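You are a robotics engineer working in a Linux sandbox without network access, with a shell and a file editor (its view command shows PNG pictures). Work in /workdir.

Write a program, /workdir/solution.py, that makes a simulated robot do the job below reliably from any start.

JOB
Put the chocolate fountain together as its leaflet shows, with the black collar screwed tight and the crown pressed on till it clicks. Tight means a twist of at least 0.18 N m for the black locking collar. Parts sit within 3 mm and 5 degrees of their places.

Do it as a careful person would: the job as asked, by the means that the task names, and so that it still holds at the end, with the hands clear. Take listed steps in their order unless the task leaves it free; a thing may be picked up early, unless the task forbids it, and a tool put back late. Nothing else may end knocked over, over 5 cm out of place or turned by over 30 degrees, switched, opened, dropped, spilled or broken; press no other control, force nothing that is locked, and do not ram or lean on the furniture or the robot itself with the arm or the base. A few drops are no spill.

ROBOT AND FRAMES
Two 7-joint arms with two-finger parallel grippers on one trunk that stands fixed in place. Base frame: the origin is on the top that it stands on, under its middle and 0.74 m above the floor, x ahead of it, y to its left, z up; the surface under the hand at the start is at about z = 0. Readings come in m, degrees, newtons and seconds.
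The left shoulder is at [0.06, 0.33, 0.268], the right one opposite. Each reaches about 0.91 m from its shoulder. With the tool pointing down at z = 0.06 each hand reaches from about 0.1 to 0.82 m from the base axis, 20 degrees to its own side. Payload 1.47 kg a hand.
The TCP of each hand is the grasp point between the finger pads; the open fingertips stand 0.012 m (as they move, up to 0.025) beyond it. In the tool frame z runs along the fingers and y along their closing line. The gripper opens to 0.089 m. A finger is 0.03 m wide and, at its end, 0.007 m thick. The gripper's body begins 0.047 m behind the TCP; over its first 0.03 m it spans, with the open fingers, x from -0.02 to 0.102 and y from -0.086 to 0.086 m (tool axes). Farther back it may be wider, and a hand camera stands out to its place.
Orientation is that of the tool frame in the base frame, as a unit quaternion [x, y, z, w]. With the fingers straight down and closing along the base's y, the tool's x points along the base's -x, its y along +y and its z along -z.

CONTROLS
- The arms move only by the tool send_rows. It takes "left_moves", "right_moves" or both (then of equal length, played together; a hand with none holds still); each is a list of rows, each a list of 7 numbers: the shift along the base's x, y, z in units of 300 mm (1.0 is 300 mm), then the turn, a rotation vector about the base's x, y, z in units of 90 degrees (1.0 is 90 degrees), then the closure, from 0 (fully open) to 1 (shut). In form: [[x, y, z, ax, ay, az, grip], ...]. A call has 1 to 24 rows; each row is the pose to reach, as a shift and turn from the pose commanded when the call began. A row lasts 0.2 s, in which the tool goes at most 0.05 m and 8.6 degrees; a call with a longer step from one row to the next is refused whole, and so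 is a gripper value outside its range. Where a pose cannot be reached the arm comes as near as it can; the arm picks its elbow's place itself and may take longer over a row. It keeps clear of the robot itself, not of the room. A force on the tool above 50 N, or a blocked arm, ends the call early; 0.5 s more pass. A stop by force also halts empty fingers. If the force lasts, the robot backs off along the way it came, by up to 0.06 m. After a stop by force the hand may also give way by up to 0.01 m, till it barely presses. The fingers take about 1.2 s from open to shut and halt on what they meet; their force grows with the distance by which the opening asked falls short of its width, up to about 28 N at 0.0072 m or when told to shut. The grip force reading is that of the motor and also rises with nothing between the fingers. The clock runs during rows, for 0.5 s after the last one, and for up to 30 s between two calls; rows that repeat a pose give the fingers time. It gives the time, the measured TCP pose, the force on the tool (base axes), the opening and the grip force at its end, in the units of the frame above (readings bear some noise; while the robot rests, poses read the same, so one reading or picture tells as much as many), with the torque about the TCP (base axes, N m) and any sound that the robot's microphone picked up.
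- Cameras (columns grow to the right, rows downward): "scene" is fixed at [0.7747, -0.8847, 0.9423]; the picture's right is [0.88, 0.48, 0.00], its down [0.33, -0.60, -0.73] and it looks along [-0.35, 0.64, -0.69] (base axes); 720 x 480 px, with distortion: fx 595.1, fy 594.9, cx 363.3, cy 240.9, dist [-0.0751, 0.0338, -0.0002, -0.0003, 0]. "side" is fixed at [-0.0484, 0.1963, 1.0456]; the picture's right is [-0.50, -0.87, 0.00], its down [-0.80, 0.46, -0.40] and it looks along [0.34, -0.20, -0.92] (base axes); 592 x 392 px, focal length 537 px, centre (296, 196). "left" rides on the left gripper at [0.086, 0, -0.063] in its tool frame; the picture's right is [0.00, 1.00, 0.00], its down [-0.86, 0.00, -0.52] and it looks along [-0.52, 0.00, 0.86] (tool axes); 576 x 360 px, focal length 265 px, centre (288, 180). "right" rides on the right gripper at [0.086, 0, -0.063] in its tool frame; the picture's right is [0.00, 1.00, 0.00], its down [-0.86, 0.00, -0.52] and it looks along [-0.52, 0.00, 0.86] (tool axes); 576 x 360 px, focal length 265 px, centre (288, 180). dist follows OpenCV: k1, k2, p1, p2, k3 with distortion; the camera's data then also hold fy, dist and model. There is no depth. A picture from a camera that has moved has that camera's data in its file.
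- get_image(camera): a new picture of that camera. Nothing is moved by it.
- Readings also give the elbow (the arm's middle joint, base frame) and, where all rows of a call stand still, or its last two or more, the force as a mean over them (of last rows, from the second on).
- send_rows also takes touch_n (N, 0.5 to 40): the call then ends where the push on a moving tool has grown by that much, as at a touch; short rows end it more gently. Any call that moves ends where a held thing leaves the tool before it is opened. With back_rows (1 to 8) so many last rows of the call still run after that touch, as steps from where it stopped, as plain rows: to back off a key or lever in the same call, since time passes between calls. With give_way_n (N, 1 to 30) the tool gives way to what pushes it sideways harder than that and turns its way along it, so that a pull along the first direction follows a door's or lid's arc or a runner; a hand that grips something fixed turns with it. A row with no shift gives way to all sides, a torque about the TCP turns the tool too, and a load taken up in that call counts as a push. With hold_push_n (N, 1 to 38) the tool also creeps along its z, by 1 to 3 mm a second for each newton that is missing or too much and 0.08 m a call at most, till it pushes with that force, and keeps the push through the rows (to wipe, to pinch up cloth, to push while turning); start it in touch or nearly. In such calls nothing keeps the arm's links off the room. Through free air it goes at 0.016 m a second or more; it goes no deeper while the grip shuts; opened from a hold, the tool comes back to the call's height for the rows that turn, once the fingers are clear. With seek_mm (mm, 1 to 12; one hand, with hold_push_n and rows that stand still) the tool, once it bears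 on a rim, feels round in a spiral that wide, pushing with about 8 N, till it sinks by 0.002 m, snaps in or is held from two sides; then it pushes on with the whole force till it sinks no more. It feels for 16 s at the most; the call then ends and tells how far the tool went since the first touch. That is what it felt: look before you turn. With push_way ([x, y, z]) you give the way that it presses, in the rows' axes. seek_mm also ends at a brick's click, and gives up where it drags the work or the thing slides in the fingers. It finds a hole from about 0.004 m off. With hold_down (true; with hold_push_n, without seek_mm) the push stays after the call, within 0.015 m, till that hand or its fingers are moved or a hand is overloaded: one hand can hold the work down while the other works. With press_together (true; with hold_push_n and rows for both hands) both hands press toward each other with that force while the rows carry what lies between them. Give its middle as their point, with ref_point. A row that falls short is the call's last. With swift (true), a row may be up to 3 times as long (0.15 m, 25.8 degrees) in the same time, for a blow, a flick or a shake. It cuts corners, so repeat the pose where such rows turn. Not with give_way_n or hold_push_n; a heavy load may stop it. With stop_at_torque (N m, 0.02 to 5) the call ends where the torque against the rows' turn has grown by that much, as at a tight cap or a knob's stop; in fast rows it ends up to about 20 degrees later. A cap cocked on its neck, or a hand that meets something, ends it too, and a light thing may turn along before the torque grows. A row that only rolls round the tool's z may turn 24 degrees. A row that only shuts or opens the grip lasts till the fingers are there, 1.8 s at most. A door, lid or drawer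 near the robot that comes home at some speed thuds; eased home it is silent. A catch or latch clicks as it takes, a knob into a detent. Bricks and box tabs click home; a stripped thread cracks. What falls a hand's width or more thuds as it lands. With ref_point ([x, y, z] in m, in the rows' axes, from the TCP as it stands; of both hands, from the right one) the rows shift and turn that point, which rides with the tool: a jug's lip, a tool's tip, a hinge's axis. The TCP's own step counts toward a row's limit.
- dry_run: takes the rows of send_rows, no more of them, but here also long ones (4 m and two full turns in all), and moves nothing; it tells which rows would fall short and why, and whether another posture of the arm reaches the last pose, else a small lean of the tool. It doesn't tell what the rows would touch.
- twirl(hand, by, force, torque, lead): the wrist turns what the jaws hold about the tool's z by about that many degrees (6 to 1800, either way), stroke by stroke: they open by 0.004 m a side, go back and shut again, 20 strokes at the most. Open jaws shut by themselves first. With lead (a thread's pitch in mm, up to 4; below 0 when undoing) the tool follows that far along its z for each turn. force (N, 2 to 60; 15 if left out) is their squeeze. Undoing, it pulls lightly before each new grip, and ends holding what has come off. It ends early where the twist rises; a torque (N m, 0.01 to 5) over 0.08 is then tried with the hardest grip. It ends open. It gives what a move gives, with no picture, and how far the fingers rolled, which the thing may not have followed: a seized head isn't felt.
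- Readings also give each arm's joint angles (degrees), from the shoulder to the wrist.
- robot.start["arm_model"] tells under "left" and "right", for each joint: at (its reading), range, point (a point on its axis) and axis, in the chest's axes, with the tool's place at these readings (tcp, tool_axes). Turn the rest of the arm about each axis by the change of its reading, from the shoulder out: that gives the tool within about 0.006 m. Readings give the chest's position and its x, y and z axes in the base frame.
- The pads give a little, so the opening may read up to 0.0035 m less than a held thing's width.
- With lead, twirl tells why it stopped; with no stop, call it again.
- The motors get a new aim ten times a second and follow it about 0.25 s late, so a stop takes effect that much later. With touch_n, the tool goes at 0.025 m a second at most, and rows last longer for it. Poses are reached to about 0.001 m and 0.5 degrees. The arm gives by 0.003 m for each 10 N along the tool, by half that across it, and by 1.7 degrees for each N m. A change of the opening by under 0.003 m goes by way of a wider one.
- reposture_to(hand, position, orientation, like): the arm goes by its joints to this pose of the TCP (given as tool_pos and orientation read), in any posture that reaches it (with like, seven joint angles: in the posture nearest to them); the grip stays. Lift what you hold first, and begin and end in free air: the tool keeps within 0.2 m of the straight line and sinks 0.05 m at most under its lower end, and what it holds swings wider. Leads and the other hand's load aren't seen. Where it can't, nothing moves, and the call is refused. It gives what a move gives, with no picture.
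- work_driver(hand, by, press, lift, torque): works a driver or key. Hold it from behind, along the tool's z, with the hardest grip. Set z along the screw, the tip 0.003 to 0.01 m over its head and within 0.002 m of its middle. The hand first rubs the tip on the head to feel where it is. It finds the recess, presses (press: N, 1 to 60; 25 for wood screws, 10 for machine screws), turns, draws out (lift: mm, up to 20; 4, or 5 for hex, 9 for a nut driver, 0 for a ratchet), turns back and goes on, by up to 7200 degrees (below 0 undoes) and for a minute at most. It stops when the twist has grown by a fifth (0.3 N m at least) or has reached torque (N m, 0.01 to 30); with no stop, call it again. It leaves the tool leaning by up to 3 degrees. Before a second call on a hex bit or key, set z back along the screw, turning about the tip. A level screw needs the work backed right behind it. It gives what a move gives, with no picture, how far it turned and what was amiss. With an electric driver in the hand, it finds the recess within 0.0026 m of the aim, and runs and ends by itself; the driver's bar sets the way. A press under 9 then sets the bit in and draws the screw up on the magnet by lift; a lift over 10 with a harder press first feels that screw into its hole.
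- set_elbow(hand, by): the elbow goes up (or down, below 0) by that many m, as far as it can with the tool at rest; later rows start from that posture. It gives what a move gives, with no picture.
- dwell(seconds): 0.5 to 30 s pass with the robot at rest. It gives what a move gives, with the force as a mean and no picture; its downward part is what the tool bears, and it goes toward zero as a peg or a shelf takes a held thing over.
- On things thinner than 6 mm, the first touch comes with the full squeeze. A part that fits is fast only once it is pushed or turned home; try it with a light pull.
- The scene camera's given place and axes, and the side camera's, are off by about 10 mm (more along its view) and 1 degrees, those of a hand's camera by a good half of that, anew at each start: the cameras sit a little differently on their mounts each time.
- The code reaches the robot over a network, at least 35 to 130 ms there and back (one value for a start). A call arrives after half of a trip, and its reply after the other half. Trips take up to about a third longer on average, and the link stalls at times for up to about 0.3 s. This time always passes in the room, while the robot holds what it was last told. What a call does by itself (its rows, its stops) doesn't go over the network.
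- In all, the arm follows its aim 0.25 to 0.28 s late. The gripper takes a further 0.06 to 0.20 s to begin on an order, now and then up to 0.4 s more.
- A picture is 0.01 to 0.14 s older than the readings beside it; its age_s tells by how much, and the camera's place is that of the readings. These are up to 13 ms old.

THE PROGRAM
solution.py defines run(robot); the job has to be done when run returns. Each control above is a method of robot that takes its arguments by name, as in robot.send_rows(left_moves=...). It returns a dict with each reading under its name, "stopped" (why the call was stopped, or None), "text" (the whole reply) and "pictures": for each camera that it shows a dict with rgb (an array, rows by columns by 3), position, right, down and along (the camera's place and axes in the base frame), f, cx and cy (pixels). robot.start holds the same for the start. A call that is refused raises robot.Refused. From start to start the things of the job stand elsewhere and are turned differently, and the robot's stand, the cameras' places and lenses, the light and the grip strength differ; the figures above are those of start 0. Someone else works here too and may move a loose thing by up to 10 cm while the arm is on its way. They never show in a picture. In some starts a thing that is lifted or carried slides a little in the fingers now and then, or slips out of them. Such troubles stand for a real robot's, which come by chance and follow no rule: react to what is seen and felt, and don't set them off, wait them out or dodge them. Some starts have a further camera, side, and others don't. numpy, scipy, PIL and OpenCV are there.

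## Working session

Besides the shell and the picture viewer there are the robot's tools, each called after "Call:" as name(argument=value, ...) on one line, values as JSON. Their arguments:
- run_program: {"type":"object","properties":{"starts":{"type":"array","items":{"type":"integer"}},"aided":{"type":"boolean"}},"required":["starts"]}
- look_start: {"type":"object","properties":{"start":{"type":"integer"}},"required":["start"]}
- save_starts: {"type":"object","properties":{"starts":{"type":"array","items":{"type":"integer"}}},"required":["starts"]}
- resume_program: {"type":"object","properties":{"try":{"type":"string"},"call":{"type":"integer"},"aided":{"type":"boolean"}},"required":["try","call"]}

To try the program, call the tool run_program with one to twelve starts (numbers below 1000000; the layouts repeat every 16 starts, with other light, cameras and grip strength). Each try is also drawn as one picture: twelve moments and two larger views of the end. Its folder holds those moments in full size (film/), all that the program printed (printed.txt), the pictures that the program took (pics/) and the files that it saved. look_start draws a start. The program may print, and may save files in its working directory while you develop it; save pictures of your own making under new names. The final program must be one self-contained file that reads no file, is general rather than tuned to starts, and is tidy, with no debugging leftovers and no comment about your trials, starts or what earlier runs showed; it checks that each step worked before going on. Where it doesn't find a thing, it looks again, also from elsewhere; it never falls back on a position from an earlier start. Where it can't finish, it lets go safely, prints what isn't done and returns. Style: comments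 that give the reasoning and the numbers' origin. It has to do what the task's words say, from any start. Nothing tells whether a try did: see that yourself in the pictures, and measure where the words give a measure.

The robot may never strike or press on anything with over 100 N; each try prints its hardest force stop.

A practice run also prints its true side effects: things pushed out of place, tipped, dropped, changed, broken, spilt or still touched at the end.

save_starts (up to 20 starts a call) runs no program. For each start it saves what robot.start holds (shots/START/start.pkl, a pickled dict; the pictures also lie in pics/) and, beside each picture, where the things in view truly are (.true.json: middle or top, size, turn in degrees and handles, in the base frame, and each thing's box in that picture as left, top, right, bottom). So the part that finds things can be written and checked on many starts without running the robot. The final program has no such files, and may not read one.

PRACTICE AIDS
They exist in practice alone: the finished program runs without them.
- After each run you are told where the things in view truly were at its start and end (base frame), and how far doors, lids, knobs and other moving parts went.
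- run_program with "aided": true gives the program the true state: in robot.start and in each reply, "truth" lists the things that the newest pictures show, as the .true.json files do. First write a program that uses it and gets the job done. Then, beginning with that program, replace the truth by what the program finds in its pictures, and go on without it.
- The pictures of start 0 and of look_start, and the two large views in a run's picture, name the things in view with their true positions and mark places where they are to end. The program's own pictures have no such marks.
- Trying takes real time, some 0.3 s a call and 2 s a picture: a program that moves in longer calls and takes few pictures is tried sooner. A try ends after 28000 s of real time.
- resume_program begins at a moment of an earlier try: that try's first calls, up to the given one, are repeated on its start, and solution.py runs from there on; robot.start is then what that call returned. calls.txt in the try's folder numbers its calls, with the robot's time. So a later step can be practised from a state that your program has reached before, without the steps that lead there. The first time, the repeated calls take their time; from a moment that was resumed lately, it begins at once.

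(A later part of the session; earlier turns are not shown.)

```bash
cd /workdir; cat src/f_moves.py
```

```text
# --------------------------------------------------------------------------------------- moving

# An option's tools are the pose that matters and then the way out from it; its load is the hand as balls.
Option = collections.namedtuple("Option", "cost tools load")
# A plan has the number of its option, the posture at its first pose, and that at its last.
Plan = collections.namedtuple("Plan", "cost option posture entry")
# Postures that hold an idle arm high and out of the way, the left one clear of the fridge.
PARKED = {"left": np.array([22.0, -5, 5, 50, 0, 75, 0]), "right": np.array([-25.0, -20, 0, 70, 0, 90, 0])}
STILL = np.zeros(3)


class Link:
    """The robot's controls, with the newest readings kept, and the sounds that were heard."""

    def __init__(self, robot):
        self.robot, self.reply, self.sounds = robot, robot.start, ""

    def call(self, control, **arguments):
        try:
            reply = getattr(self.robot, control)(**arguments)
        except self.robot.Refused as refusal:
            raise Blocked("%s was refused: %s" % (control, refusal)) from None
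        if "left_tool_pos" in reply:
            self.reply = reply
        self.sounds += str(reply.get("heard", ""))
        if "left the tool" in (reply.get("stopped") or ""):
            raise Trouble("the part slipped out of the fingers")
        return reply


def with_part(hand, name, in_hand):
    """The balls of a hand and those of the part in it, in the tool frame."""
    cover = BULKS[name].cover
    return np.vstack([hand, np.c_[in_hand.to_world(cover[:, :3]), cover[:, 3]]])


class Arm:
    """One arm: its readings, what it holds, and moves that keep clear of the room."""
    TRAVEL_MARGIN, CARRY_MARGIN = 0.02, 0.015

    def __init__(self, link, hand, room):
        self.link, self.hand, self.room, self.other = link, hand, room, None
        self.closure, self.held, self.in_hand = 0.0, None, None
        self.bias, self.trail, self.chance = np.zeros(6), [], np.random.default_rng(0)

    def reading(self, name):
        return np.array(self.link.reply[self.hand + "_" + name])

    @property
    def q(self):
        return self.reading("joint angles")

    @property
    def gap(self):
        return float(self.reading("finger_gap"))

    @property
    def read_tool(self):
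        return Pose(self.reading("tool_pos"), Rotation.from_quat(self.reading("orientation")).as_matrix())

    @property
    def tool(self):
        """The tool's pose as the camera's data give it; the plain reading is off by a steady mm."""
        return Pose(self.read_tool.p + self.bias[:3], turn(self.bias[3:]) @ self.read_tool.R)

    def load(self):
        """The hand and what it holds, as balls in the tool frame."""
        return with_part(hand_balls(self.gap), self.held, self.in_hand) if self.held else hand_balls(self.gap)

    def link_balls(self):
        return np.c_[arm_centres(self.hand, self.q), LINK_RADII]

    def all_balls(self, bare=False):
        load = hand_balls(self.gap) if bare else self.load()
        return np.vstack([self.link_balls(), np.c_[self.tool.to_world(load[:, :3]), load[:, 3]]])

    # ------------------------------------------------------------------------------- clearance

    def from_other(self, centres, radii):
        """The least distance of these balls from the other arm, less the 2 cm that the robot keeps itself."""
        other, centres = np.float32(self.other.all_balls()), np.float32(centres)
        other = other[other[:, 3] > 0.01]  # the fingers' small balls lie within those 2 cm of larger ones
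        squared = (centres ** 2).sum(-1)[..., None] + (other[:, :3] ** 2).sum(1) - 2 * centres @ other[:, :3].T
        return ((np.sqrt(np.abs(squared)) - other[:, 3]).min(-1) - radii).min(-1) - 0.03

    def load_clearance(self, p, R, load, skip=()):
        """For tool poses (any leading shape), the room that the load has to each obstacle (first axis)."""
        centres = p[..., None, :] + load[:, :3] @ np.swapaxes(R, -1, -2)
        distances = self.room.distances(centres, skip) + [capsule_distance(centres, FEET + KEEP_OUT)]
        return np.array([(d - load[:, 3]).min(-1) for d in distances] + [self.from_other(centres, load[:, 3])])

    def link_clearance(self, q):
        """The same for the links, at postures q."""
        centres, radii = arm_centres(self.hand, q), LINK_RADII + LINK_PADDING
        feet = np.where(LINK_OF_BALL > 2, capsule_distance(centres, FEET), 1)
        distances = [(d - radii).min(-1) for d in self.room.distances(centres) + [feet]]
        near, far = LINK_OF_BALL <= 1, LINK_OF_BALL == 5
        ends = np.concatenate([centres[..., far, :], forward(self.hand, q)[0][..., None, :]], -2)
        own = np.linalg.norm(ends[..., None, :] - centres[..., None, near, :], axis=-1).min((-1, -2)) - 0.11
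        return np.array(distances + [own, self.from_other(centres, radii)])

    def clearance(self, q, load, ceiling=1.0):
        """Both together; and in case it slips, a held part must stay over the table and under the ceiling."""
        rows = [self.link_clearance(q), self.load_clearance(*forward(self.hand, q), load)]
        if self.held:
            middle = self.held_middle(q) - [*self.room.board, 0]
            high = [LEAFLET_FOOT + 0.04, TABLE_HIGH[1], ceiling]
            rows.append(np.c_[middle[:, :2] - TABLE_LOW, high - middle].T - 0.04)
        return np.concatenate(rows)

    def held_middle(self, q):
        p, R = forward(self.hand, q)
        return p + R @ self.in_hand.to_world(SHAPES[self.held].middle)

    def hand_room(self, option, skip=()):
        """The least room that an option leaves the hand. The fingers may come as near to the floor as they like."""
        p, R = np.array([t.p for t in option.tools]), np.array([t.R for t in option.tools])
        room = self.load_clearance(p, R, option.load, skip).min(1)
        return min(room[0] + 0.02 * (room[0] > 0), room[1:].min())

    # -------------------------------------------------------------------------------- planning

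    def free_postures(self, options, skip, effort):
        """Yields batches of (costs, option numbers, postures) that reach the options, the cheapest first.

        The hand need not keep clear of the parts named in skip. A posture costs what effort says,
        and more for being cramped and for nearing a limit or a singularity.
        """
        q, which = postures(self.hand, [option.tools[0] for option in options])
        cost = (np.array([option.cost for option in options], float)[which] + effort(q, which)
                + 4 * np.maximum(15 - np.minimum(q - JOINT_LOW, JOINT_HIGH - q), 0).sum(1)
                + np.maximum(np.abs(q[:, 2]) - 60, 0) + 3 * np.maximum(25 - np.abs(q[:, 5]), 0))
        hand_room = functools.lru_cache(None)(lambda i: self.hand_room(options[i], skip))
        order = np.argsort(cost)
        for batch in np.split(order, range(800, len(order), 800)):
            room = np.array([hand_room(i) for i in which[batch]])
            batch, room = batch[room > 0], room[room > 0]
            if len(batch):
                link_room = self.link_clearance(q[batch]).min(0)
                total = cost[batch] + 4000 * np.maximum(0.025 - link_room, 0) + 6000 * np.maximum(0.015 - room, 0)
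                best = [k for k in np.argsort(total) if link_room[k] > 0]
                if best:
                    yield total[best], which[batch[best]], q[batch[best]]

    def plans(self, options, skip=(), effort=None):
        """Yields Plans, best first; unless told otherwise, the effort is the motion to get there."""
        tries = collections.Counter()
        effort = effort or (lambda q, _: 0.5 * joint_distance(q, self.q))
        for batch in self.free_postures(options, skip, effort) if options else ():
            for cost, option, q in zip(*batch):
                tries[option] += 1
                way = self.straight_way(q, options[option].tools[1:]) if tries[option] <= 3 else None
                if way is not None:
                    yield Plan(cost, option, q, way[-1])

    def straight_way(self, q, tools):
        """The postures from q straight through these poses, or None if the links cannot go that way."""
        way = np.array([q])
        for tool in tools:
            leg = follow(self.hand, way[-1], tool)
            if leg is None or self.link_clearance(leg[1:]).min() < 0:
                return None
            way = np.vstack([way, leg[1:]])
        return way

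    def free_part(self, q, tools):
        """Of a way out from posture q through these poses: as many of them as are free, and the last posture."""
        for count, tool in enumerate(tools):
            way = self.straight_way(q, [tool])
            room = None if way is None else self.clearance(way, self.load())
            if way is None or (room.min(1) < np.minimum(room[:, 0] - 0.003, self.CARRY_MARGIN)).any():
                return tools[:count], q
            q = way[-1]
        return tools, q

    def route(self, goal, rise):
        """Postures from here to the goal, between which the joints can turn evenly; None if there are none.

        A held part goes no more than rise over the higher end of its way.
        """
        start, load = self.q, self.load()
        ends = np.array([start, goal])
        ceiling = self.held_middle(ends)[:, 2].max() + 0.04 + self.TRAVEL_MARGIN + rise if self.held else None
        # Where an end lies nearer to an obstacle than the margin, the way must only come no nearer.
        least = np.minimum(self.clearance(ends, load, ceiling).min(1) - 0.002, self.TRAVEL_MARGIN)[:, None]

        def advance(a, b):
            """The farthest posture on the way from a to b that is free."""
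            way = np.linspace(a, b, int(np.abs(a - b).max() / 2.5) + 2)
            for first in range(1, len(way), 12):
                blocked = (self.clearance(way[first:first + 12], load, ceiling) < least).any(0)
                if blocked.any():
                    return way[max(first + blocked.argmax() - 2, 0)]
            return b

        # Two trees of free ways grow from the ends toward random postures until they meet.
        trees, chance = ([[start]], [[goal]]), self.chance
        for attempt in range(300):
            aim = start + (goal - start) * chance.random() + chance.normal(0, min(10 + attempt, 50), 7)
            aim = np.clip(aim, JOINT_LOW + 3, JOINT_HIGH - 3) if attempt else goal
            met = []
            for tree in trees[::(-1) ** attempt]:
                branch = min(tree, key=lambda way: np.linalg.norm(way[-1] - aim))
                aim = advance(branch[-1], aim)
                met.append(branch + [aim])
                tree += [met[-1]] * bool(np.abs(aim - branch[-1]).max() > 3)
            if np.allclose(met[0][-1], met[1][-1]):
                out, back = met[::(-1) ** attempt]
                stops, route = out[1:] + back[-2::-1], [start]
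                while stops:
                    last = max([0] + [i for i, stop in enumerate(stops) if advance(route[-1], stop) is stop])
                    route, stops = route + [stops[last]], stops[last + 1:]
                return route
        return None

    # ----------------------------------------------------------------------------------- going

    def enter(self, plans):
        """Travel to the entry of the first of these plans that a free way leads to, and return it."""
        plans = list(itertools.islice(plans, 6))
        for rise, count in ((0.04, 3), (0.12, 3), (1.0, 6))[0 if self.held else 2:]:
            for plan in plans[:count]:
                route = self.route(plan.entry, rise)
                if route:
                    self.trail = route
                    self.travel(route)
                    return plan
        if plans and self.trail and self.retrace():
            return self.enter(plans)
        raise Blocked("the %s arm finds no free way" % self.hand)

    def retrace(self):
        """Leave a tight spot by the way that the arm came, if that is still free; returns whether it did."""
        route, self.trail = [self.q] + self.trail[::-1], []
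        room = self.clearance(np.vstack([np.linspace(a, b, 60) for a, b in zip(route, route[1:])]), self.load())
        if (room.min(1) < np.minimum(room[:, 0], 0) - 0.003).any():
            return False
        self.travel(route)
        return True

    def travel(self, route):
        """Go by the joints, in legs of 50 degrees so that the robot keeps to the planned way."""
        for a, b in zip(route, route[1:]):
            for q in np.linspace(a, b, int(np.abs(a - b).max() / 50) + 2)[1:]:
                p, R = forward(self.hand, q)
                try:
                    stopped = self.link.call("reposture_to", hand=self.hand, position=p.tolist(), like=q.tolist(),
                                             orientation=Rotation.from_matrix(R).as_quat().tolist())["stopped"]
                except Blocked:  # the robot may dislike a folded posture, and yet go straight to its pose
                    if not self.free_part(self.q, [Pose(p, R)])[0]:
                        raise
                    stopped = self.move(Pose(p, R))
                if stopped:
                    raise Trouble("the %s arm was stopped on its way: %s" % (self.hand, stopped))

    def park(self):
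        goal = np.r_[PARKED[self.hand][:6], np.clip(self.q[6], -150, 150)]
        if np.linalg.norm(arm_centres(self.hand, self.q) - arm_centres(self.hand, goal), axis=1).max() > 0.05:
            self.enter([Plan(0, 0, goal, goal)])

    def rows(self, rows, **options):
        """Play rows of (shift, rotation vector in radians), 24 a call; returns why they were stopped, if so."""
        rows, done = np.array([[*np.divide(shift, 0.3), *np.divide(twist, np.pi / 2), 0] for shift, twist in rows]), 0
        for part in np.split(rows, range(24, len(rows), 24)):
            moves = {self.hand + "_moves": (part - done + np.eye(7)[6] * self.closure).tolist()}
            stopped, done = self.link.call("send_rows", **moves, **options)["stopped"], part[-1]
            if stopped:
                return stopped
        return None

    def move(self, tool, step=0.025, **options):
        """Go straight toward this pose, by at most step and 6 degrees a row, easing in and out."""
        shift, twist = tool.p - self.tool.p, twist_between(self.tool.R, tool.R)
        count = int(max(np.linalg.norm(shift) / step, np.linalg.norm(twist) / 0.105))
        shares = np.cumsum([0.5] + [1.0] * count + [0.5]) / (count + 1)
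        return self.rows([(shift * share, twist * share) for share in shares], **options)

    def sink(self, depth, touches):
        """Go down till the load touches; returns whether it did.

        A stop takes effect 0.25 s late and each mm more presses with 3 N, so the tool creeps
        at 1 mm a row near the depths at which touches are to be expected.
        """
        depths = [0.0]
        while depths[-1] < depth:
            near = any(-0.003 < touch - depths[-1] < 0.007 for touch in touches)
            depths.append(depths[-1] + (0.001 if near else 0.004))
        return bool(self.shift([-UP * down for down in depths[1:]], touch_n=3))

    def shift(self, shifts, **options):
        return self.rows([(shift, np.zeros(3)) for shift in shifts], **options)

    def wrench(self, about):
        """After rows that ended at rest: the force on the tool, and the torque about a point."""
        force = self.reading("mean force")
        return force, self.reading("wrist_torque") + np.cross(self.tool.p - about, force)

    def go(self, tool):
        """Move through free air, where nothing should stop the arm."""
        stopped = self.move(tool)
        if np.linalg.norm(self.tool.p - tool.p) > 0.006:
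            raise Trouble("the %s arm fell short: %s" % (self.hand, stopped))

    def back_off(self):
        """Draw the hand back along its fingers, else up, till it is 2 cm clear of all things."""
        tool, best = self.tool, (-1.0, None)
        for length, way in itertools.product((0.05, 0.08, 0.12), (-tool.axis, UP)):
            line = [tool.moved(way * share * length) for share in np.linspace(0, 1, 9)]
            room = self.load_clearance(np.array([t.p for t in line]), tool.R, self.load())
            is_free = (room.min(1) > np.minimum(room[:, 0], 0.01) - 0.004).all()
            if is_free and follow(self.hand, self.q, line[-1]) is not None:
                best = max(best, (min(room[:, -1].min(), 0.02), line[-1]), key=lambda found: found[0])
        self.move(best[1] or tool.moved(-tool.axis * 0.05))

    def set_gap(self, gap):
        self.closure = float(np.clip(1 - gap / FULL_GAP, 0, 1))
        self.shift([STILL] * 2)
```

Call:
run_program(starts=[73,74,77,80,83,84,85,86,87,88,89,90], aided=true)

```text
start 73: the program ran to its end; ended at 610 s after 283 calls; force stops 0; side effects: none; picture: runs/034_start73/film.png
truly, at the start (base frame, m): red sealing ring middle [0.27, 0.127, 0.019], turned -90.0 degrees; steel chocolate basin middle [0.43, 0.202, 0.026], turned -90.0 degrees; cream auger middle [0.275, -0.108, 0.073], turned -90.0 degrees; stepped steel tower middle [0.109, -0.118, 0.022], turned -102.0 degrees; large steel tier middle [0.45, -0.173, 0.025], turned -90.0 degrees; medium steel tier middle [0.445, -0.326, 0.024], turned -90.0 degrees; small steel tier middle [0.189, -0.071, 0.02], turned -69.0 degrees; black locking collar middle [0.184, 0.144, 0.008], turned -130.0 degrees; brown crown cup middle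 [0.213, 0.299, 0.021], turned 124.0 degrees; chocolate fountain base middle [0.38, 0.002, 0.069], turned -90.0 degrees; teal fountain board middle [0.375, 0.002, 0.011], turned -90.0 degrees; chocolate fountain leaflet middle [0.644, 0.002, 0.133], turned -90.0 degrees
truly, at the end (base frame, m): red sealing ring middle [0.385, 0.003, 0.087], turned -119.0 degrees; steel chocolate basin middle [0.386, 0.002, 0.106], turned -103.0 degrees; cream auger middle [0.385, 0.001, 0.173], turned -80.0 degrees; stepped steel tower middle [0.384, 0.001, 0.168], turned 9.0 degrees; large steel tier middle [0.384, 0.001, 0.138], turned -63.0 degrees; medium steel tier middle [0.384, 0.001, 0.177], turned -75.0 degrees; small steel tier middle [0.384, 0.001, 0.212], turned -28.0 degrees; black locking collar middle [0.385, 0.002, 0.1], turned 175.0 degrees; brown crown cup middle [0.384, 0.001, 0.243], turned 168.0 degrees
The fountain is put together: the collar is tight and the crown has clicked.

start 74: the program ran to its end; ended at 590 s after 270 calls; force stops 0; side effects: none; picture: runs/034_start74/film.png
truly, at the start (base frame, m): red sealing ring middle [0.27, 0.127, 0.019], turned -90.0 degrees; steel chocolate basin middle [0.43, 0.202, 0.026], turned -90.0 degrees; cream auger middle [0.275, -0.108, 0.073], turned -90.0 degrees; stepped steel tower middle [0.233, -0.217, 0.084], turned -115.0 degrees; large steel tier middle [0.45, -0.173, 0.025], turned -90.0 degrees; medium steel tier middle [0.445, -0.326, 0.024], turned -90.0 degrees; small steel tier middle [0.215, -0.36, 0.023], turned -134.0 degrees; black locking collar middle [0.143, 0.046, 0.008], turned 5.0 degrees; brown crown cup middle [0.234, 0.352, 0.021], turned -148.0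 degrees; chocolate fountain base middle [0.38, 0.002, 0.069], turned -90.0 degrees; teal fountain board middle [0.375, 0.002, 0.011], turned -90.0 degrees; chocolate fountain leaflet middle [0.644, 0.002, 0.133], turned -90.0 degrees
truly, at the end (base frame, m): red sealing ring middle [0.384, 0.003, 0.087], turned -107.0 degrees; steel chocolate basin middle [0.385, 0.003, 0.106], turned -91.0 degrees; cream auger middle [0.384, 0.002, 0.173], turned -60.0 degrees; stepped steel tower middle [0.383, 0.002, 0.168], turned -161.0 degrees; large steel tier middle [0.383, 0.002, 0.138], turned -74.0 degrees; medium steel tier middle [0.384, 0.003, 0.177], turned -88.0 degrees; small steel tier middle [0.383, 0.002, 0.212], turned 180.0 degrees; black locking collar middle [0.385, 0.002, 0.1], turned -67.0 degrees; brown crown cup middle [0.383, 0.002, 0.243], turned -89.0 degrees
The fountain is put together: the collar is tight and the crown has clicked.

start 77: the program ran to its end; ended at 629 s after 287 calls; force stops 0; side effects: none; picture: runs/034_start77/film.png
truly, at the start (base frame, m): red sealing ring middle [0.27, 0.127, 0.019], turned -90.0 degrees; steel chocolate basin middle [0.43, 0.202, 0.026], turned -90.0 degrees; cream auger middle [0.275, -0.108, 0.073], turned -90.0 degrees; stepped steel tower middle [0.066, -0.183, 0.022], turned 96.0 degrees; large steel tier middle [0.45, -0.173, 0.025], turned -90.0 degrees; medium steel tier middle [0.445, -0.326, 0.024], turned -90.0 degrees; small steel tier middle [0.234, -0.319, 0.023], turned 167.0 degrees; black locking collar middle [0.245, 0.23, 0.017], turned -49.0 degrees; brown crown cup middle [0.239, 0.369, 0.021], turned 2.0 degrees; chocolate fountain base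 middle [0.38, 0.002, 0.069], turned -90.0 degrees; chocolate fountain leaflet middle [0.644, 0.002, 0.133], turned -90.0 degrees; teal fountain board middle [0.375, 0.002, 0.011], turned -90.0 degrees
truly, at the end (base frame, m): red sealing ring middle [0.385, 0.002, 0.087], turned -122.0 degrees; steel chocolate basin middle [0.385, 0.002, 0.106], turned -92.0 degrees; cream auger middle [0.385, 0.003, 0.173], turned -76.0 degrees; stepped steel tower middle [0.385, 0.003, 0.168], turned 131.0 degrees; large steel tier middle [0.385, 0.003, 0.138], turned -75.0 degrees; medium steel tier middle [0.385, 0.003, 0.177], turned -76.0 degrees; small steel tier middle [0.385, 0.003, 0.212], turned 124.0 degrees; black locking collar middle [0.385, 0.002, 0.1], turned -107.0 degrees; brown crown cup middle [0.385, 0.003, 0.243], turned 61.0 degrees
The fountain is put together: the collar is tight and the crown has clicked.

start 80: the program ran to its end; ended at 673 s after 316 calls; force stops 0; side effects: none; picture: runs/034_start80/film.png
truly, at the start (base frame, m): red sealing ring middle [0.27, 0.127, 0.019], turned -90.0 degrees; steel chocolate basin middle [0.43, 0.202, 0.026], turned -90.0 degrees; cream auger middle [0.275, -0.108, 0.073], turned -90.0 degrees; stepped steel tower middle [0.075, -0.118, 0.021], turned 91.0 degrees; large steel tier middle [0.45, -0.173, 0.025], turned -90.0 degrees; medium steel tier middle [0.445, -0.326, 0.024], turned -90.0 degrees; small steel tier middle [0.3, -0.313, 0.023], turned -90.0 degrees; black locking collar middle [0.195, 0.092, 0.012], turned 161.0 degrees; brown crown cup middle [0.231, 0.368, 0.021], turned -109.0 degrees; chocolate fountain base middle [0.38, 0.002, 0.069], turned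 -90.0 degrees; teal fountain board middle [0.375, 0.002, 0.011], turned -90.0 degrees; chocolate fountain leaflet middle [0.644, 0.002, 0.133], turned -90.0 degrees
truly, at the end (base frame, m): red sealing ring middle [0.385, 0.002, 0.087], turned -122.0 degrees; steel chocolate basin middle [0.385, 0.003, 0.106], turned -92.0 degrees; cream auger middle [0.384, 0.002, 0.173], turned -75.0 degrees; stepped steel tower middle [0.383, 0.002, 0.168], turned -40.0 degrees; large steel tier middle [0.383, 0.002, 0.138], turned -75.0 degrees; medium steel tier middle [0.383, 0.002, 0.177], turned -93.0 degrees; small steel tier middle [0.383, 0.003, 0.212], turned -93.0 degrees; black locking collar middle [0.385, 0.002, 0.1], turned 76.0 degrees; brown crown cup middle [0.383, 0.002, 0.243], turned -76.0 degrees
While fitting the medium tier: the part slipped out of the fingers.
The fountain is put together: the collar is tight and the crown has clicked.

start 83: the program ran to its end; ended at 615 s after 279 calls; force stops 0; side effects: none; picture: runs/034_start83/film.png
truly, at the start (base frame, m): red sealing ring middle [0.27, 0.127, 0.019], turned -90.0 degrees; steel chocolate basin middle [0.43, 0.202, 0.026], turned -90.0 degrees; cream auger middle [0.275, -0.108, 0.073], turned -90.0 degrees; stepped steel tower middle [0.212, -0.014, 0.084], turned 2.0 degrees; large steel tier middle [0.45, -0.173, 0.025], turned -90.0 degrees; medium steel tier middle [0.445, -0.326, 0.024], turned -90.0 degrees; small steel tier middle [0.195, -0.189, 0.021], turned -91.0 degrees; black locking collar middle [0.125, 0.075, 0.008], turned -129.0 degrees; brown crown cup middle [0.203, 0.355, 0.019], turned 119.0 degrees; chocolate fountain base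 middle [0.38, 0.002, 0.069], turned -90.0 degrees; teal fountain board middle [0.375, 0.002, 0.011], turned -90.0 degrees; chocolate fountain leaflet middle [0.644, 0.002, 0.133], turned -90.0 degrees
truly, at the end (base frame, m): steel chocolate basin middle [0.385, 0.002, 0.106], turned -108.0 degrees; cream auger middle [0.385, 0.003, 0.173], turned -75.0 degrees; stepped steel tower middle [0.385, 0.003, 0.168], turned 4.0 degrees; large steel tier middle [0.385, 0.003, 0.138], turned -63.0 degrees; medium steel tier middle [0.385, 0.003, 0.177], turned -75.0 degrees; small steel tier middle [0.385, 0.003, 0.212], turned -92.0 degrees; brown crown cup middle [0.385, 0.003, 0.243], turned -147.0 degrees
The fountain is put together: the collar is tight and the crown has clicked.

start 84: the program ran to its end; ended at 648 s after 292 calls; force stops 0; side effects: none; picture: runs/034_start84/film.png
truly, at the start (base frame, m): red sealing ring middle [0.27, 0.127, 0.019], turned -90.0 degrees; steel chocolate basin middle [0.43, 0.202, 0.026], turned -90.0 degrees; cream auger middle [0.275, -0.108, 0.073], turned -90.0 degrees; stepped steel tower middle [0.074, -0.204, 0.021], turned 97.0 degrees; large steel tier middle [0.45, -0.173, 0.025], turned -90.0 degrees; medium steel tier middle [0.445, -0.326, 0.024], turned -90.0 degrees; small steel tier middle [0.227, -0.359, 0.023], turned -12.0 degrees; black locking collar middle [0.168, -0.025, 0.008], turned 27.0 degrees; brown crown cup middle [0.126, 0.157, 0.012], turned 73.0 degrees; chocolate fountain base middle [0.38, 0.002, 0.069], turned -90.0 degrees; teal fountain board middle [0.375, 0.002, 0.011], turned -90.0 degrees; chocolate fountain leaflet middle [0.644, 0.002,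 0.133], turned -90.0 degrees
truly, at the end (base frame, m): red sealing ring middle [0.384, 0.002, 0.087], turned -122.0 degrees; steel chocolate basin middle [0.385, 0.003, 0.106], turned -107.0 degrees; cream auger middle [0.384, 0.002, 0.173], turned -45.0 degrees; stepped steel tower middle [0.383, 0.003, 0.168], turned -24.0 degrees; large steel tier middle [0.383, 0.003, 0.138], turned -76.0 degrees; medium steel tier middle [0.383, 0.003, 0.177], turned -61.0 degrees; small steel tier middle [0.384, 0.003, 0.212], turned -87.0 degrees; black locking collar middle [0.384, 0.002, 0.1], turned 17.0 degrees; brown crown cup middle [0.383, 0.003, 0.243], turned 43.0 degrees
The fountain is put together: the collar is tight and the crown has clicked.

start 85: the program ran to its end; ended at 751 s after 330 calls; force stops 0; side effects: none; picture: runs/034_start85/film.png
truly, at the start (base frame, m): red sealing ring middle [0.27, 0.127, 0.019], turned -90.0 degrees; steel chocolate basin middle [0.43, 0.202, 0.026], turned -90.0 degrees; cream auger middle [0.275, -0.108, 0.073], turned -90.0 degrees; stepped steel tower middle [0.09, -0.206, 0.022], turned -90.0 degrees; large steel tier middle [0.45, -0.173, 0.025], turned -90.0 degrees; medium steel tier middle [0.445, -0.326, 0.024], turned -90.0 degrees; small steel tier middle [0.217, -0.331, 0.023], turned -30.0 degrees; black locking collar middle [0.156, 0.125, 0.008], turned -138.0 degrees; brown crown cup middle [0.217, 0.326, 0.021], turned 29.0 degrees; chocolate fountain base middle [0.38, 0.002, 0.069], turned -90.0 degrees; teal fountain board middle [0.375, 0.002, 0.011], turned -90.0 degrees; chocolate fountain leaflet middle [0.644, 0.002, 0.133], turned -90.0 degrees
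truly, at the end (base frame, m): red sealing ring middle [0.386, 0.002, 0.087], turned -121.0 degrees; steel chocolate basin middle [0.386, 0.003, 0.106], turned -106.0 degrees; cream auger middle [0.385, 0.002, 0.173], turned -60.0 degrees; stepped steel tower middle [0.384, 0.003, 0.168], turned 143.0 degrees; large steel tier middle [0.384, 0.002, 0.138], turned -77.0 degrees; medium steel tier middle [0.384, 0.003, 0.177], turned -75.0 degrees; small steel tier middle [0.384, 0.002, 0.212], turned -102.0 degrees; black locking collar middle [0.385, 0.002, 0.1], turned 167.0 degrees; brown crown cup middle [0.384, 0.003, 0.243], turned 74.0 degrees
The fountain is put together: the collar is tight and the crown has clicked.

start 86: the program ran to its end; ended at 593 s after 278 calls; force stops 0; side effects: none; picture: runs/034_start86/film.png
truly, at the start (base frame, m): red sealing ring middle [0.27, 0.177, 0.019], turned -90.0 degrees; steel chocolate basin middle [0.43, 0.252, 0.026], turned -90.0 degrees; cream auger middle [0.275, -0.058, 0.073], turned -90.0 degrees; stepped steel tower middle [0.106, -0.118, 0.022], turned -105.0 degrees; large steel tier middle [0.45, -0.123, 0.025], turned -90.0 degrees; medium steel tier middle [0.445, -0.276, 0.024], turned -90.0 degrees; small steel tier middle [0.197, -0.18, 0.021], turned -164.0 degrees; black locking collar middle [0.169, 0.104, 0.008], turned -47.0 degrees; brown crown cup middle [0.229, 0.401, 0.021], turned -145.0 degrees; chocolate fountain base middle [0.38, 0.052, 0.069], turned -90.0 degrees; teal fountain board middle [0.375, 0.052, 0.011], turned -90.0 degrees; chocolate fountain leaflet middle [0.644, 0.052, 0.133], turned -90.0 degrees
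truly, at the end (base frame, m): red sealing ring middle [0.386, 0.051, 0.087], turned -106.0 degrees; steel chocolate basin middle [0.385, 0.051, 0.106], turned -106.0 degrees; cream auger middle [0.385, 0.051, 0.173], turned -75.0 degrees; stepped steel tower middle [0.385, 0.051, 0.168], turned 3.0 degrees; large steel tier middle [0.385, 0.052, 0.138], turned -75.0 degrees; medium steel tier middle [0.385, 0.051, 0.177], turned -89.0 degrees; small steel tier middle [0.385, 0.051, 0.212], turned -160.0 degrees; black locking collar middle [0.385, 0.052, 0.1], turned -7.0 degrees; brown crown cup middle [0.385, 0.051, 0.243], turned -70.0 degrees
The fountain is put together: the collar is tight and the crown has clicked.

start 87: the program ran to its end; ended at 659 s after 286 calls; force stops 0; side effects: none; picture: runs/034_start87/film.png
truly, at the start (base frame, m): red sealing ring middle [0.27, 0.127, 0.019], turned -90.0 degrees; steel chocolate basin middle [0.43, 0.202, 0.026], turned -90.0 degrees; cream auger middle [0.275, -0.108, 0.073], turned -90.0 degrees; stepped steel tower middle [0.064, -0.172, 0.021], turned 97.0 degrees; large steel tier middle [0.45, -0.173, 0.025], turned -90.0 degrees; medium steel tier middle [0.445, -0.326, 0.024], turned -90.0 degrees; small steel tier middle [0.2, -0.281, 0.021], turned -26.0 degrees; black locking collar middle [0.179, 0.179, 0.008], turned -8.0 degrees; brown crown cup middle [0.224, 0.333, 0.021], turned -114.0 degrees; chocolate fountain base middle [0.38, 0.002, 0.069], turned -90.0 degrees; chocolate fountain leaflet middle [0.645, 0.016, 0.133], turned -90.0 degrees; teal fountain board middle [0.375, 0.002, 0.011], turned -90.0 degrees
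truly, at the end (base frame, m): red sealing ring middle [0.385, 0.002, 0.087], turned -119.0 degrees; steel chocolate basin middle [0.384, 0.002, 0.106], turned -89.0 degrees; cream auger middle [0.385, 0.003, 0.173], turned -75.0 degrees; stepped steel tower middle [0.385, 0.003, 0.168], turned -72.0 degrees; large steel tier middle [0.385, 0.003, 0.138], turned -75.0 degrees; medium steel tier middle [0.385, 0.003, 0.177], turned -90.0 degrees; small steel tier middle [0.385, 0.002, 0.212], turned -12.0 degrees; black locking collar middle [0.385, 0.002, 0.1], turned -109.0 degrees; brown crown cup middle [0.385, 0.003, 0.243], turned -85.0 degrees
The fountain is put together: the collar is tight and the crown has clicked.

start 88: the program ran to its end; ended at 668 s after 311 calls; force stops 0; side effects: none; picture: runs/034_start88/film.png
truly, at the start (base frame, m): red sealing ring middle [0.27, 0.177, 0.019], turned -90.0 degrees; steel chocolate basin middle [0.43, 0.252, 0.026], turned -90.0 degrees; cream auger middle [0.275, -0.058, 0.073], turned -90.0 degrees; stepped steel tower middle [0.071, -0.163, 0.022], turned -94.0 degrees; large steel tier middle [0.45, -0.123, 0.025], turned -90.0 degrees; medium steel tier middle [0.445, -0.276, 0.024], turned -90.0 degrees; small steel tier middle [0.218, -0.307, 0.023], turned 55.0 degrees; black locking collar middle [0.2, 0.393, 0.013], turned -168.0 degrees; brown crown cup middle [0.2, 0.293, 0.018], turned -90.0 degrees; chocolate fountain base middle [0.38, 0.052, 0.069], turned -90.0 degrees; teal fountain board middle [0.375, 0.052, 0.011], turned -90.0 degrees; chocolate fountain leaflet middle [0.644, 0.052, 0.133], turned -90.0 degrees
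truly, at the end (base frame, m): red sealing ring middle [0.385, 0.053, 0.087], turned -93.0 degrees; steel chocolate basin middle [0.385, 0.053, 0.106], turned -92.0 degrees; cream auger middle [0.385, 0.052, 0.173], turned -45.0 degrees; stepped steel tower middle [0.386, 0.052, 0.168], turned 77.0 degrees; large steel tier middle [0.385, 0.053, 0.138], turned -60.0 degrees; medium steel tier middle [0.385, 0.052, 0.177], turned -90.0 degrees; small steel tier middle [0.386, 0.052, 0.212], turned -18.0 degrees; black locking collar middle [0.385, 0.052, 0.1], turned -58.0 degrees; brown crown cup middle [0.386, 0.052, 0.243], turned -77.0 degrees
While fitting the collar: the collar is not where it was.
The fountain is put together: the collar is tight and the crown has clicked.

start 89: the program ran to its end; ended at 634 s after 286 calls; force stops 0; side effects: none; picture: runs/034_start89/film.png
truly, at the start (base frame, m): red sealing ring middle [0.27, 0.127, 0.019], turned -90.0 degrees; steel chocolate basin middle [0.43, 0.202, 0.026], turned -90.0 degrees; cream auger middle [0.275, -0.108, 0.073], turned -90.0 degrees; stepped steel tower middle [0.109, -0.118, 0.022], turned -102.0 degrees; large steel tier middle [0.45, -0.173, 0.025], turned -90.0 degrees; medium steel tier middle [0.445, -0.326, 0.024], turned -90.0 degrees; small steel tier middle [0.189, -0.071, 0.02], turned -69.0 degrees; black locking collar middle [0.184, 0.144, 0.008], turned -130.0 degrees; brown crown cup middle [0.213, 0.299, 0.021], turned 124.0 degrees; chocolate fountain base middle [0.38, 0.002, 0.069], turned -90.0 degrees; teal fountain board middle [0.375, 0.002, 0.011], turned -90.0 degrees; chocolate fountain leaflet middle [0.644, 0.002, 0.133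], turned -90.0 degrees
truly, at the end (base frame, m): red sealing ring middle [0.384, 0.002, 0.087], turned -119.0 degrees; steel chocolate basin middle [0.384, 0.002, 0.106], turned -122.0 degrees; cream auger middle [0.384, 0.002, 0.173], turned -44.0 degrees; stepped steel tower middle [0.385, 0.003, 0.168], turned 12.0 degrees; large steel tier middle [0.384, 0.003, 0.138], turned -90.0 degrees; medium steel tier middle [0.384, 0.002, 0.177], turned -77.0 degrees; small steel tier middle [0.384, 0.003, 0.212], turned 20.0 degrees; black locking collar middle [0.385, 0.002, 0.1], turned -171.0 degrees; brown crown cup middle [0.385, 0.003, 0.243], turned 154.0 degrees
The fountain is put together: the collar is tight and the crown has clicked.

start 90: the program ran to its end; ended at 627 s after 294 calls; force stops 0; side effects: none; picture: runs/034_start90/film.png
truly, at the start (base frame, m): red sealing ring middle [0.27, 0.127, 0.019], turned -90.0 degrees; steel chocolate basin middle [0.43, 0.202, 0.026], turned -90.0 degrees; cream auger middle [0.275, -0.108, 0.073], turned -90.0 degrees; stepped steel tower middle [0.233, -0.217, 0.084], turned -115.0 degrees; large steel tier middle [0.45, -0.173, 0.025], turned -90.0 degrees; medium steel tier middle [0.445, -0.326, 0.024], turned -90.0 degrees; small steel tier middle [0.215, -0.36, 0.023], turned -134.0 degrees; black locking collar middle [0.143, 0.046, 0.008], turned 5.0 degrees; brown crown cup middle [0.234, 0.352, 0.021], turned -148.0 degrees; chocolate fountain base middle [0.38, 0.002, 0.069], turned -90.0 degrees; teal fountain board middle [0.375, 0.002, 0.011], turned -90.0 degrees; chocolate fountain leaflet middle [0.644, 0.002, 0.133], turned -90.0 degrees
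truly, at the end (base frame, m): red sealing ring middle [0.384, 0.002, 0.087], turned -107.0 degrees; steel chocolate basin middle [0.385, 0.003, 0.106], turned -92.0 degrees; cream auger middle [0.385, 0.003, 0.173], turned -73.0 degrees; stepped steel tower middle [0.384, 0.003, 0.168], turned -160.0 degrees; large steel tier middle [0.384, 0.004, 0.138], turned -75.0 degrees; medium steel tier middle [0.384, 0.004, 0.177], turned -90.0 degrees; small steel tier middle [0.384, 0.003, 0.212], turned 122.0 degrees; black locking collar middle [0.385, 0.002, 0.1], turned 11.0 degrees; brown crown cup middle [0.384, 0.003, 0.243], turned -104.0 degrees
The fountain is put together: the collar is tight and the crown has clicked.
```

```bash
cd /workdir; cat dev/sum.py; python3 dev/sum.py 034 | cut -c1-230 | head -120
```

```text
# sum.py run [-v]: one block per start
import sys,re,glob
for d in sorted(glob.glob('/workdir/runs/%s_start*'%sys.argv[1]),key=lambda d:int(d.split('start')[-1])):
    try: L=open(d+'/log.txt').read().split('\n')
    except OSError: print(d,'no log');continue
    out=[];odd=[];cur=None
    for l in L:
        w=l.split()
        if len(w)<3: continue
        t,k=w[0],w[2]
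        if k=='mount': cur=[''.join(x[:4] for x in w[3:4]),''];out.append(cur)
        elif cur and k=='chose': cur[1]+=w[3][0].upper()
        elif cur and k=='held': cur[1]+='h';idle=True
        elif cur and k=='probe': cur[1]+='.'
        elif cur and k=='sank': z=float(re.findall(r'-?[\d.]+',l.split('off')[1])[2]);cur[1]+='(%.0f)'%z
        elif cur and k=='shows': cur[1]+=' '+re.search(r'm 0(\.\d+)',l).group(1)
        if k in('DROP','PRINT','MOVED','Traceback','find') and not(k=='MOVED' and 'collar [0.3' in l and '0.1]' in l) or ('heard' in l and 'snap' not in l) or (k=='track' and 'False' in l) or 'Error' in l or (k=='.' and re.search('stopped|left the|out of reach',l) and not re.search('twirl|changed by',l)):
            x=' '.join(w[2:]);x=re.sub(r' p \[.*gap','',x)
            if not x.startswith('PRINT The fountain is put'): odd.append(t+' '+x[:150])
        if k=='END': end=t+'s '+' '.join(w[3:])
    ok=any('The fountain is put' in l for l in L)
    print('== %s %s %s: '%(d.split('_')[-1],'OK' if ok else 'FAIL',end)+' | '.join(a+' '+b for a,b in out))
    for o in odd[:int(sys.argv[2]) if len(sys.argv)>2 else 10]: print('     ',o)
== start73 OK 610s calls 283 pics 43 cpu 77: ring Rh(-0) .64 | basi Lh(15)..(-2) .58 | coll Rh(-1) .62 .60 .62 | auge Lh(16).(-1) .61 | towe Lh(18).(14)..(12).(-1) .57 | larg Rh(39)...(2) .60 | medi Rh(1) .51 | smal Lh(-1) .65 | c
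      305 . 121 send_rows left {'stop_at_torque': 0.25} 34.6 stopped in row 3 (left hand): the torque grew by the amount asked; the
== start74 OK 590s calls 270 pics 43 cpu 84: ring Rh(13)..(-1) .67 | basi Lh(4).(-2) .76 | coll Rh(6)..(-2) .58 .56 .62 | auge Lh(-0) .60 | towe Rh(-0) .51 | larg Rh(3) .64 | medi Rh(35)...(1) .58 | smal Lh(31)..(1) .56 | crow Rh(
      319 . 128 send_rows left {'stop_at_torque': 0.25} 34.8 stopped in row 3 (left hand): the torque grew by the amount asked; the
== start77 OK 629s calls 287 pics 43 cpu 88: ring Rh(22)...(20)...(-1) .62 | basi Lh(-1) .75 | coll Rh(6).(-1) .62 .57 .57 | auge Lh(17).(1) .62 | towe Lh(-1) .54 | larg Rh(39)..(2) .68 | medi Rh(34)...(1) .57 | smal Lh(-0) .69 | 
      166 track #17 False at [384.9 2. 68.5] tilt 0.0 ERR [-0.1 0. -0.5] dt 0
      334 . 137 send_rows left {'stop_at_torque': 0.25} 34.7 stopped in row 2 (left hand): the torque grew by the amount asked; the
      396 PRINT retrace left True
== start80 OK 673s calls 316 pics 47 cpu 98: ring Rh(2) .62 | basi Lh(8)..(-2) .68 | coll Rh(6).(-1) .53 .58 .56 | auge Lh(12)..(-4) .64 | towe Lh(-1) .57 | larg Rh(1) .64 | medi RRh(34)....(1) .54 | smal Lh(35).(3)... .62 | crow 
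      321 . 133 send_rows left {'stop_at_torque': 0.25} 35.1 stopped in row 3 (left hand): the torque grew by the amount asked; the
      511 . 230 reposture_to right {} 0.1 {'stopped (right hand)': 'the held thing left the tool; the commanded pose is now the measured one'} stopped (right ha
      511 PRINT While fitting the medium tier: the part slipped out of the fingers.
      514 find medium tier
== start83 OK 614s calls 279 pics 43 cpu 95: ring Rh(21).(13)..(-1) .66 | basi Lh(-4) .65 | coll Rh(7)..(-1) .63 .60 .61 | auge Lh(0) .65 | towe Lh(2) .60 | larg Rh(2) .65 | medi Rh(0) .59 | smal Lh(33)...(1) .61 | crow Rh(9)...(-
      332 . 133 send_rows left {'stop_at_torque': 0.25} 34.8 stopped in row 2 (left hand): the torque grew by the amount asked; the
== start84 OK 648s calls 292 pics 45 cpu 117: ring Rh(-1) .71 | basi Lh(5)..(-1) .70 | coll Lh(-1) .49 .56 .55 | auge Lh(-1) .52 | towe L(-59)Rh(0) .60 | larg Rh(39)..(3) .71 | medi Rh(1) .62 | smal Lh(31)....(-1) .63 | crow Rh(9)
      299 . 123 send_rows left {'stop_at_torque': 0.25} 35.1 stopped in row 3 (left hand): the torque grew by the amount asked; the
      412 MOVED tower [0.074, -0.204, 0.021] -> [0.403, 0.184, 0.031] tilt 94
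== start85 OK 751s calls 330 pics 49 cpu 133: ring Rh(20).(0) .63 | basi Lh(2) .60 | coll Rh(-1) .60 .60 .57 | auge Lh(-1) .58 | towe L(-58)Rh(-0) .64 | larg Rh(3)... .60 | medi Rh(66).(31).(26)........(23).hh(34)...(0) .59 | smal
      326 . 126 send_rows left {'stop_at_torque': 0.25} 34.9 stopped in row 3 (left hand): the torque grew by the amount asked; the
      442 MOVED tower [0.09, -0.206, 0.022] -> [0.404, 0.18, 0.031] tilt 94
== start86 OK 592s calls 278 pics 43 cpu 76: ring Rh(22)..(-1) .63 | basi Lh(6)..(-2) .65 | coll Rh(-0) .63 .57 .60 | auge Lh(16).(-2) .61 | towe Lh(-2) .56 | larg Rh(40)...(2) .62 | medi Rh(1) .58 | smal Lh(1) .63 | crow Rh(8)..(
      314 . 129 send_rows right {'stop_at_torque': 0.25} 34.6 stopped in row 3 (right hand): the torque grew by the amount asked; th
== start87 OK 659s calls 286 pics 45 cpu 116: ring Rh(20).(-1) .65 | basi Lh(-1) .69 | coll Rh(-1) .63 .51 .57 | auge Lh(1) .64 | towe L(-57)Rh(-0) .59 | larg Rh(1) .67 | medi Rh(1) .60 | smal Lh(-1) .62 | crow Rh(-2) .65
      311 . 124 send_rows left {'stop_at_torque': 0.25} 34.8 stopped in row 3 (left hand): the torque grew by the amount asked; the
      422 MOVED tower [0.064, -0.172, 0.021] -> [0.403, 0.175, 0.031] tilt 94
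== start88 OK 668s calls 311 pics 47 cpu 83: ring Rh(22)...(-1) .65 | basi Lh(17)....(2) .72 | coll RRh(7)....(-1) .61 .57 .57 | auge Lh(-2) .61 | towe Lh(-1) .57 | larg Rh(39)..(2) .65 | medi Rh(1) .51 | smal Lh(30)....(-1) .64 |
      188 PRINT While fitting the collar: the collar is not where it was.
      188 find collar
      370 . 159 send_rows right {'stop_at_torque': 0.25} 35.0 stopped in row 3 (right hand): the torque grew by the amount asked; th
== start89 OK 634s calls 286 pics 43 cpu 86: ring Rh(21)..(13).(7)..(-0) .56 | basi Lh(-5) .63 | coll Rh(8)....(-0) .59 .59 .57 | auge Lh(-0) .57 | towe Lh(13).(-2) .52 | larg Rh(1) .64 | medi Rh(0) .58 | smal Lh(30)..(-2) .60 | c
      339 . 135 send_rows left {'stop_at_torque': 0.25} 35.0 stopped in row 3 (left hand): the torque grew by the amount asked; the
== start90 OK 627s calls 294 pics 45 cpu 91: ring Rh(21)...(-2) .71 | basi Lh(5)...(-2) .73 | coll Rh(7)...(-1) .60 .52 .55 | auge Lh(-2) .66 | towe Rh(14).(12)..(-1) .63 | larg Rh(1) .65 | medi Rh(0) .64 | smal Lhh(-1) .58 | crow
      334 . 139 send_rows left {'stop_at_torque': 0.25} 34.8 stopped in row 3 (left hand): the torque grew by the amount asked; the
```

```bash
cd /workdir; sed -n 112,196p src/h_job.py
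```

```text
    def spare_goals(self, name):
        """Free places on the board to set a part down, the roomiest first.

        Long parts are laid flat; a crown that is upside down can be turned back by way of its side.
        """
        attitudes = [Pose()] * (name not in ("tower", "auger")) + lying(name)[::3] * (name in LYING)
        spots = ColourMap.area(self.room.board - BOARD_HALF, self.room.board + BOARD_HALF)[::8, ::8].reshape(-1, 3)
        found = []
        for attitude, spot in itertools.product(attitudes, spots):
            pose = attitude.moved(spot + UP * BOARD_TOP)
            points = pose.to_world(BULKS[name].cover[:, :3])
            if (self.room.floor(points) > 0).all():
                room = min(np.min(self.room.distances(points, [name])[1:]),
                           np.linalg.norm(points[:, None, :2] - self.stubs, axis=-1).min() - 0.025)
                found.append((min(room, 0.05) - 0.05 * np.linalg.norm(spot[:2] - self.room.board), room, pose))
        return [Goal(pose, 0.03, 0.0) for _, room, pose in sorted(found, key=lambda item: -item[0]) if room > 0.015]

    # -------------------------------------------------------------------------------- planning

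    def landings(self, arm, name, grip, goal):
        """The ways to hold the part over the goal: options, and free (costs, option numbers, postures); or None."""
        options = [Option(0, [tool.moved(UP * rise) for rise in np.linspace(0, goal.rise, 6)], grip.load)
                   for tool in around(goal.pose, grip.pose)]
        batches = list(arm.free_postures(options, [name], lambda q, _: 0))
        return (options, *(np.concatenate(column)[::5] for column in zip(*batches))) if batches else None

    def failures(self, arm, tool):
        """How often a pick much like this one has gone wrong: within 2 cm and some 20 degrees."""
        return sum(arm is other and np.linalg.norm(tool.p - tried.p) < 0.02 and np.linalg.norm(tool.R - tried.R) < 0.5
                   for other, tried in self.failed)

    def picks(self, arm, name, goal):
        """Yields the ways for this arm to pick the part up so that it can take it to the goal, best first."""
        pose, options, owners, landings = self.room.parts[name], [], [], {}
        back = 0.06 if pose.p[2] < 0.15 else 0.1  # high on the fountain the fingers must also pass the tower
        for k, grip in enumerate(GRIPS[name]):
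            own = [Option(grip.cost + 150 * self.failures(arm, tool),
                          [tool.moved(-tool.axis * back * share) for share in (0, 0.5, 1)], grip.load)
                   for tool in around(pose, grip.pose)]
            own = [option for option in own if arm.hand_room(option, [name]) > 0]
            if own:
                if grip.pose not in landings:
                    landings[grip.pose] = self.landings(arm, name, grip, goal)
                if landings[grip.pose]:
                    options, owners = options + own, owners + [k] * len(own)

        def effort(q, which):
            total, owner = 0.25 * joint_distance(q, arm.q), np.array(owners)[which]
            for k in set(owner):
                _, costs, _, ends = landings[GRIPS[name][k].pose]
                total[owner == k] += (costs + 0.7 * joint_distance(q[owner == k, None], ends)).min(1)
            return total

        for plan in itertools.islice(arm.plans(options, [name], effort), 12):
            option = options[plan.option]
            if arm.straight_way(plan.posture, [option.tools[0].moved(UP * LIFT)]) is not None:
                yield Pick(arm, plan, option, GRIPS[name][owners[plan.option]])

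    def best_pick(self, name, goal):
        """The cheaper of the two arms' best picks, or None."""
        found = [pick for arm in self.arms.values() for pick in itertools.islice(self.picks(arm, name, goal), 1)]
        return min(found, key=lambda pick: pick.plan.cost, default=None)

    def choose(self, name):
        """A goal and a pick for the part: straight to its seat, else to a place from where that can be done."""
        for arm in self.arms.values():
            arm.park()
        goal, pose = self.seat_goal(name), self.room.parts[name]
        direct = self.best_pick(name, goal)
        # An easy pick costs up to 250. A dearer one is cramped or has failed, so two easier ones are the safer way.
        limit = direct.plan.cost - 60 if direct else np.inf
        for spare in self.spare_goals(name)[:18] if limit > 250 else ():
            pick = self.best_pick(name, spare)
            if pick and pick.plan.cost < limit:
                self.room.parts[name] = spare.pose
                onward = self.best_pick(name, goal)
                self.room.parts[name] = pose
                if onward and onward.plan.cost < limit:
                    return spare, pick
        if not direct:
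            self.scout.forget(name)
            raise Trouble("neither arm can take the %s from where it lies" % name)
        return goal, direct

    # -------------------------------------------------------------------------------- handling
```

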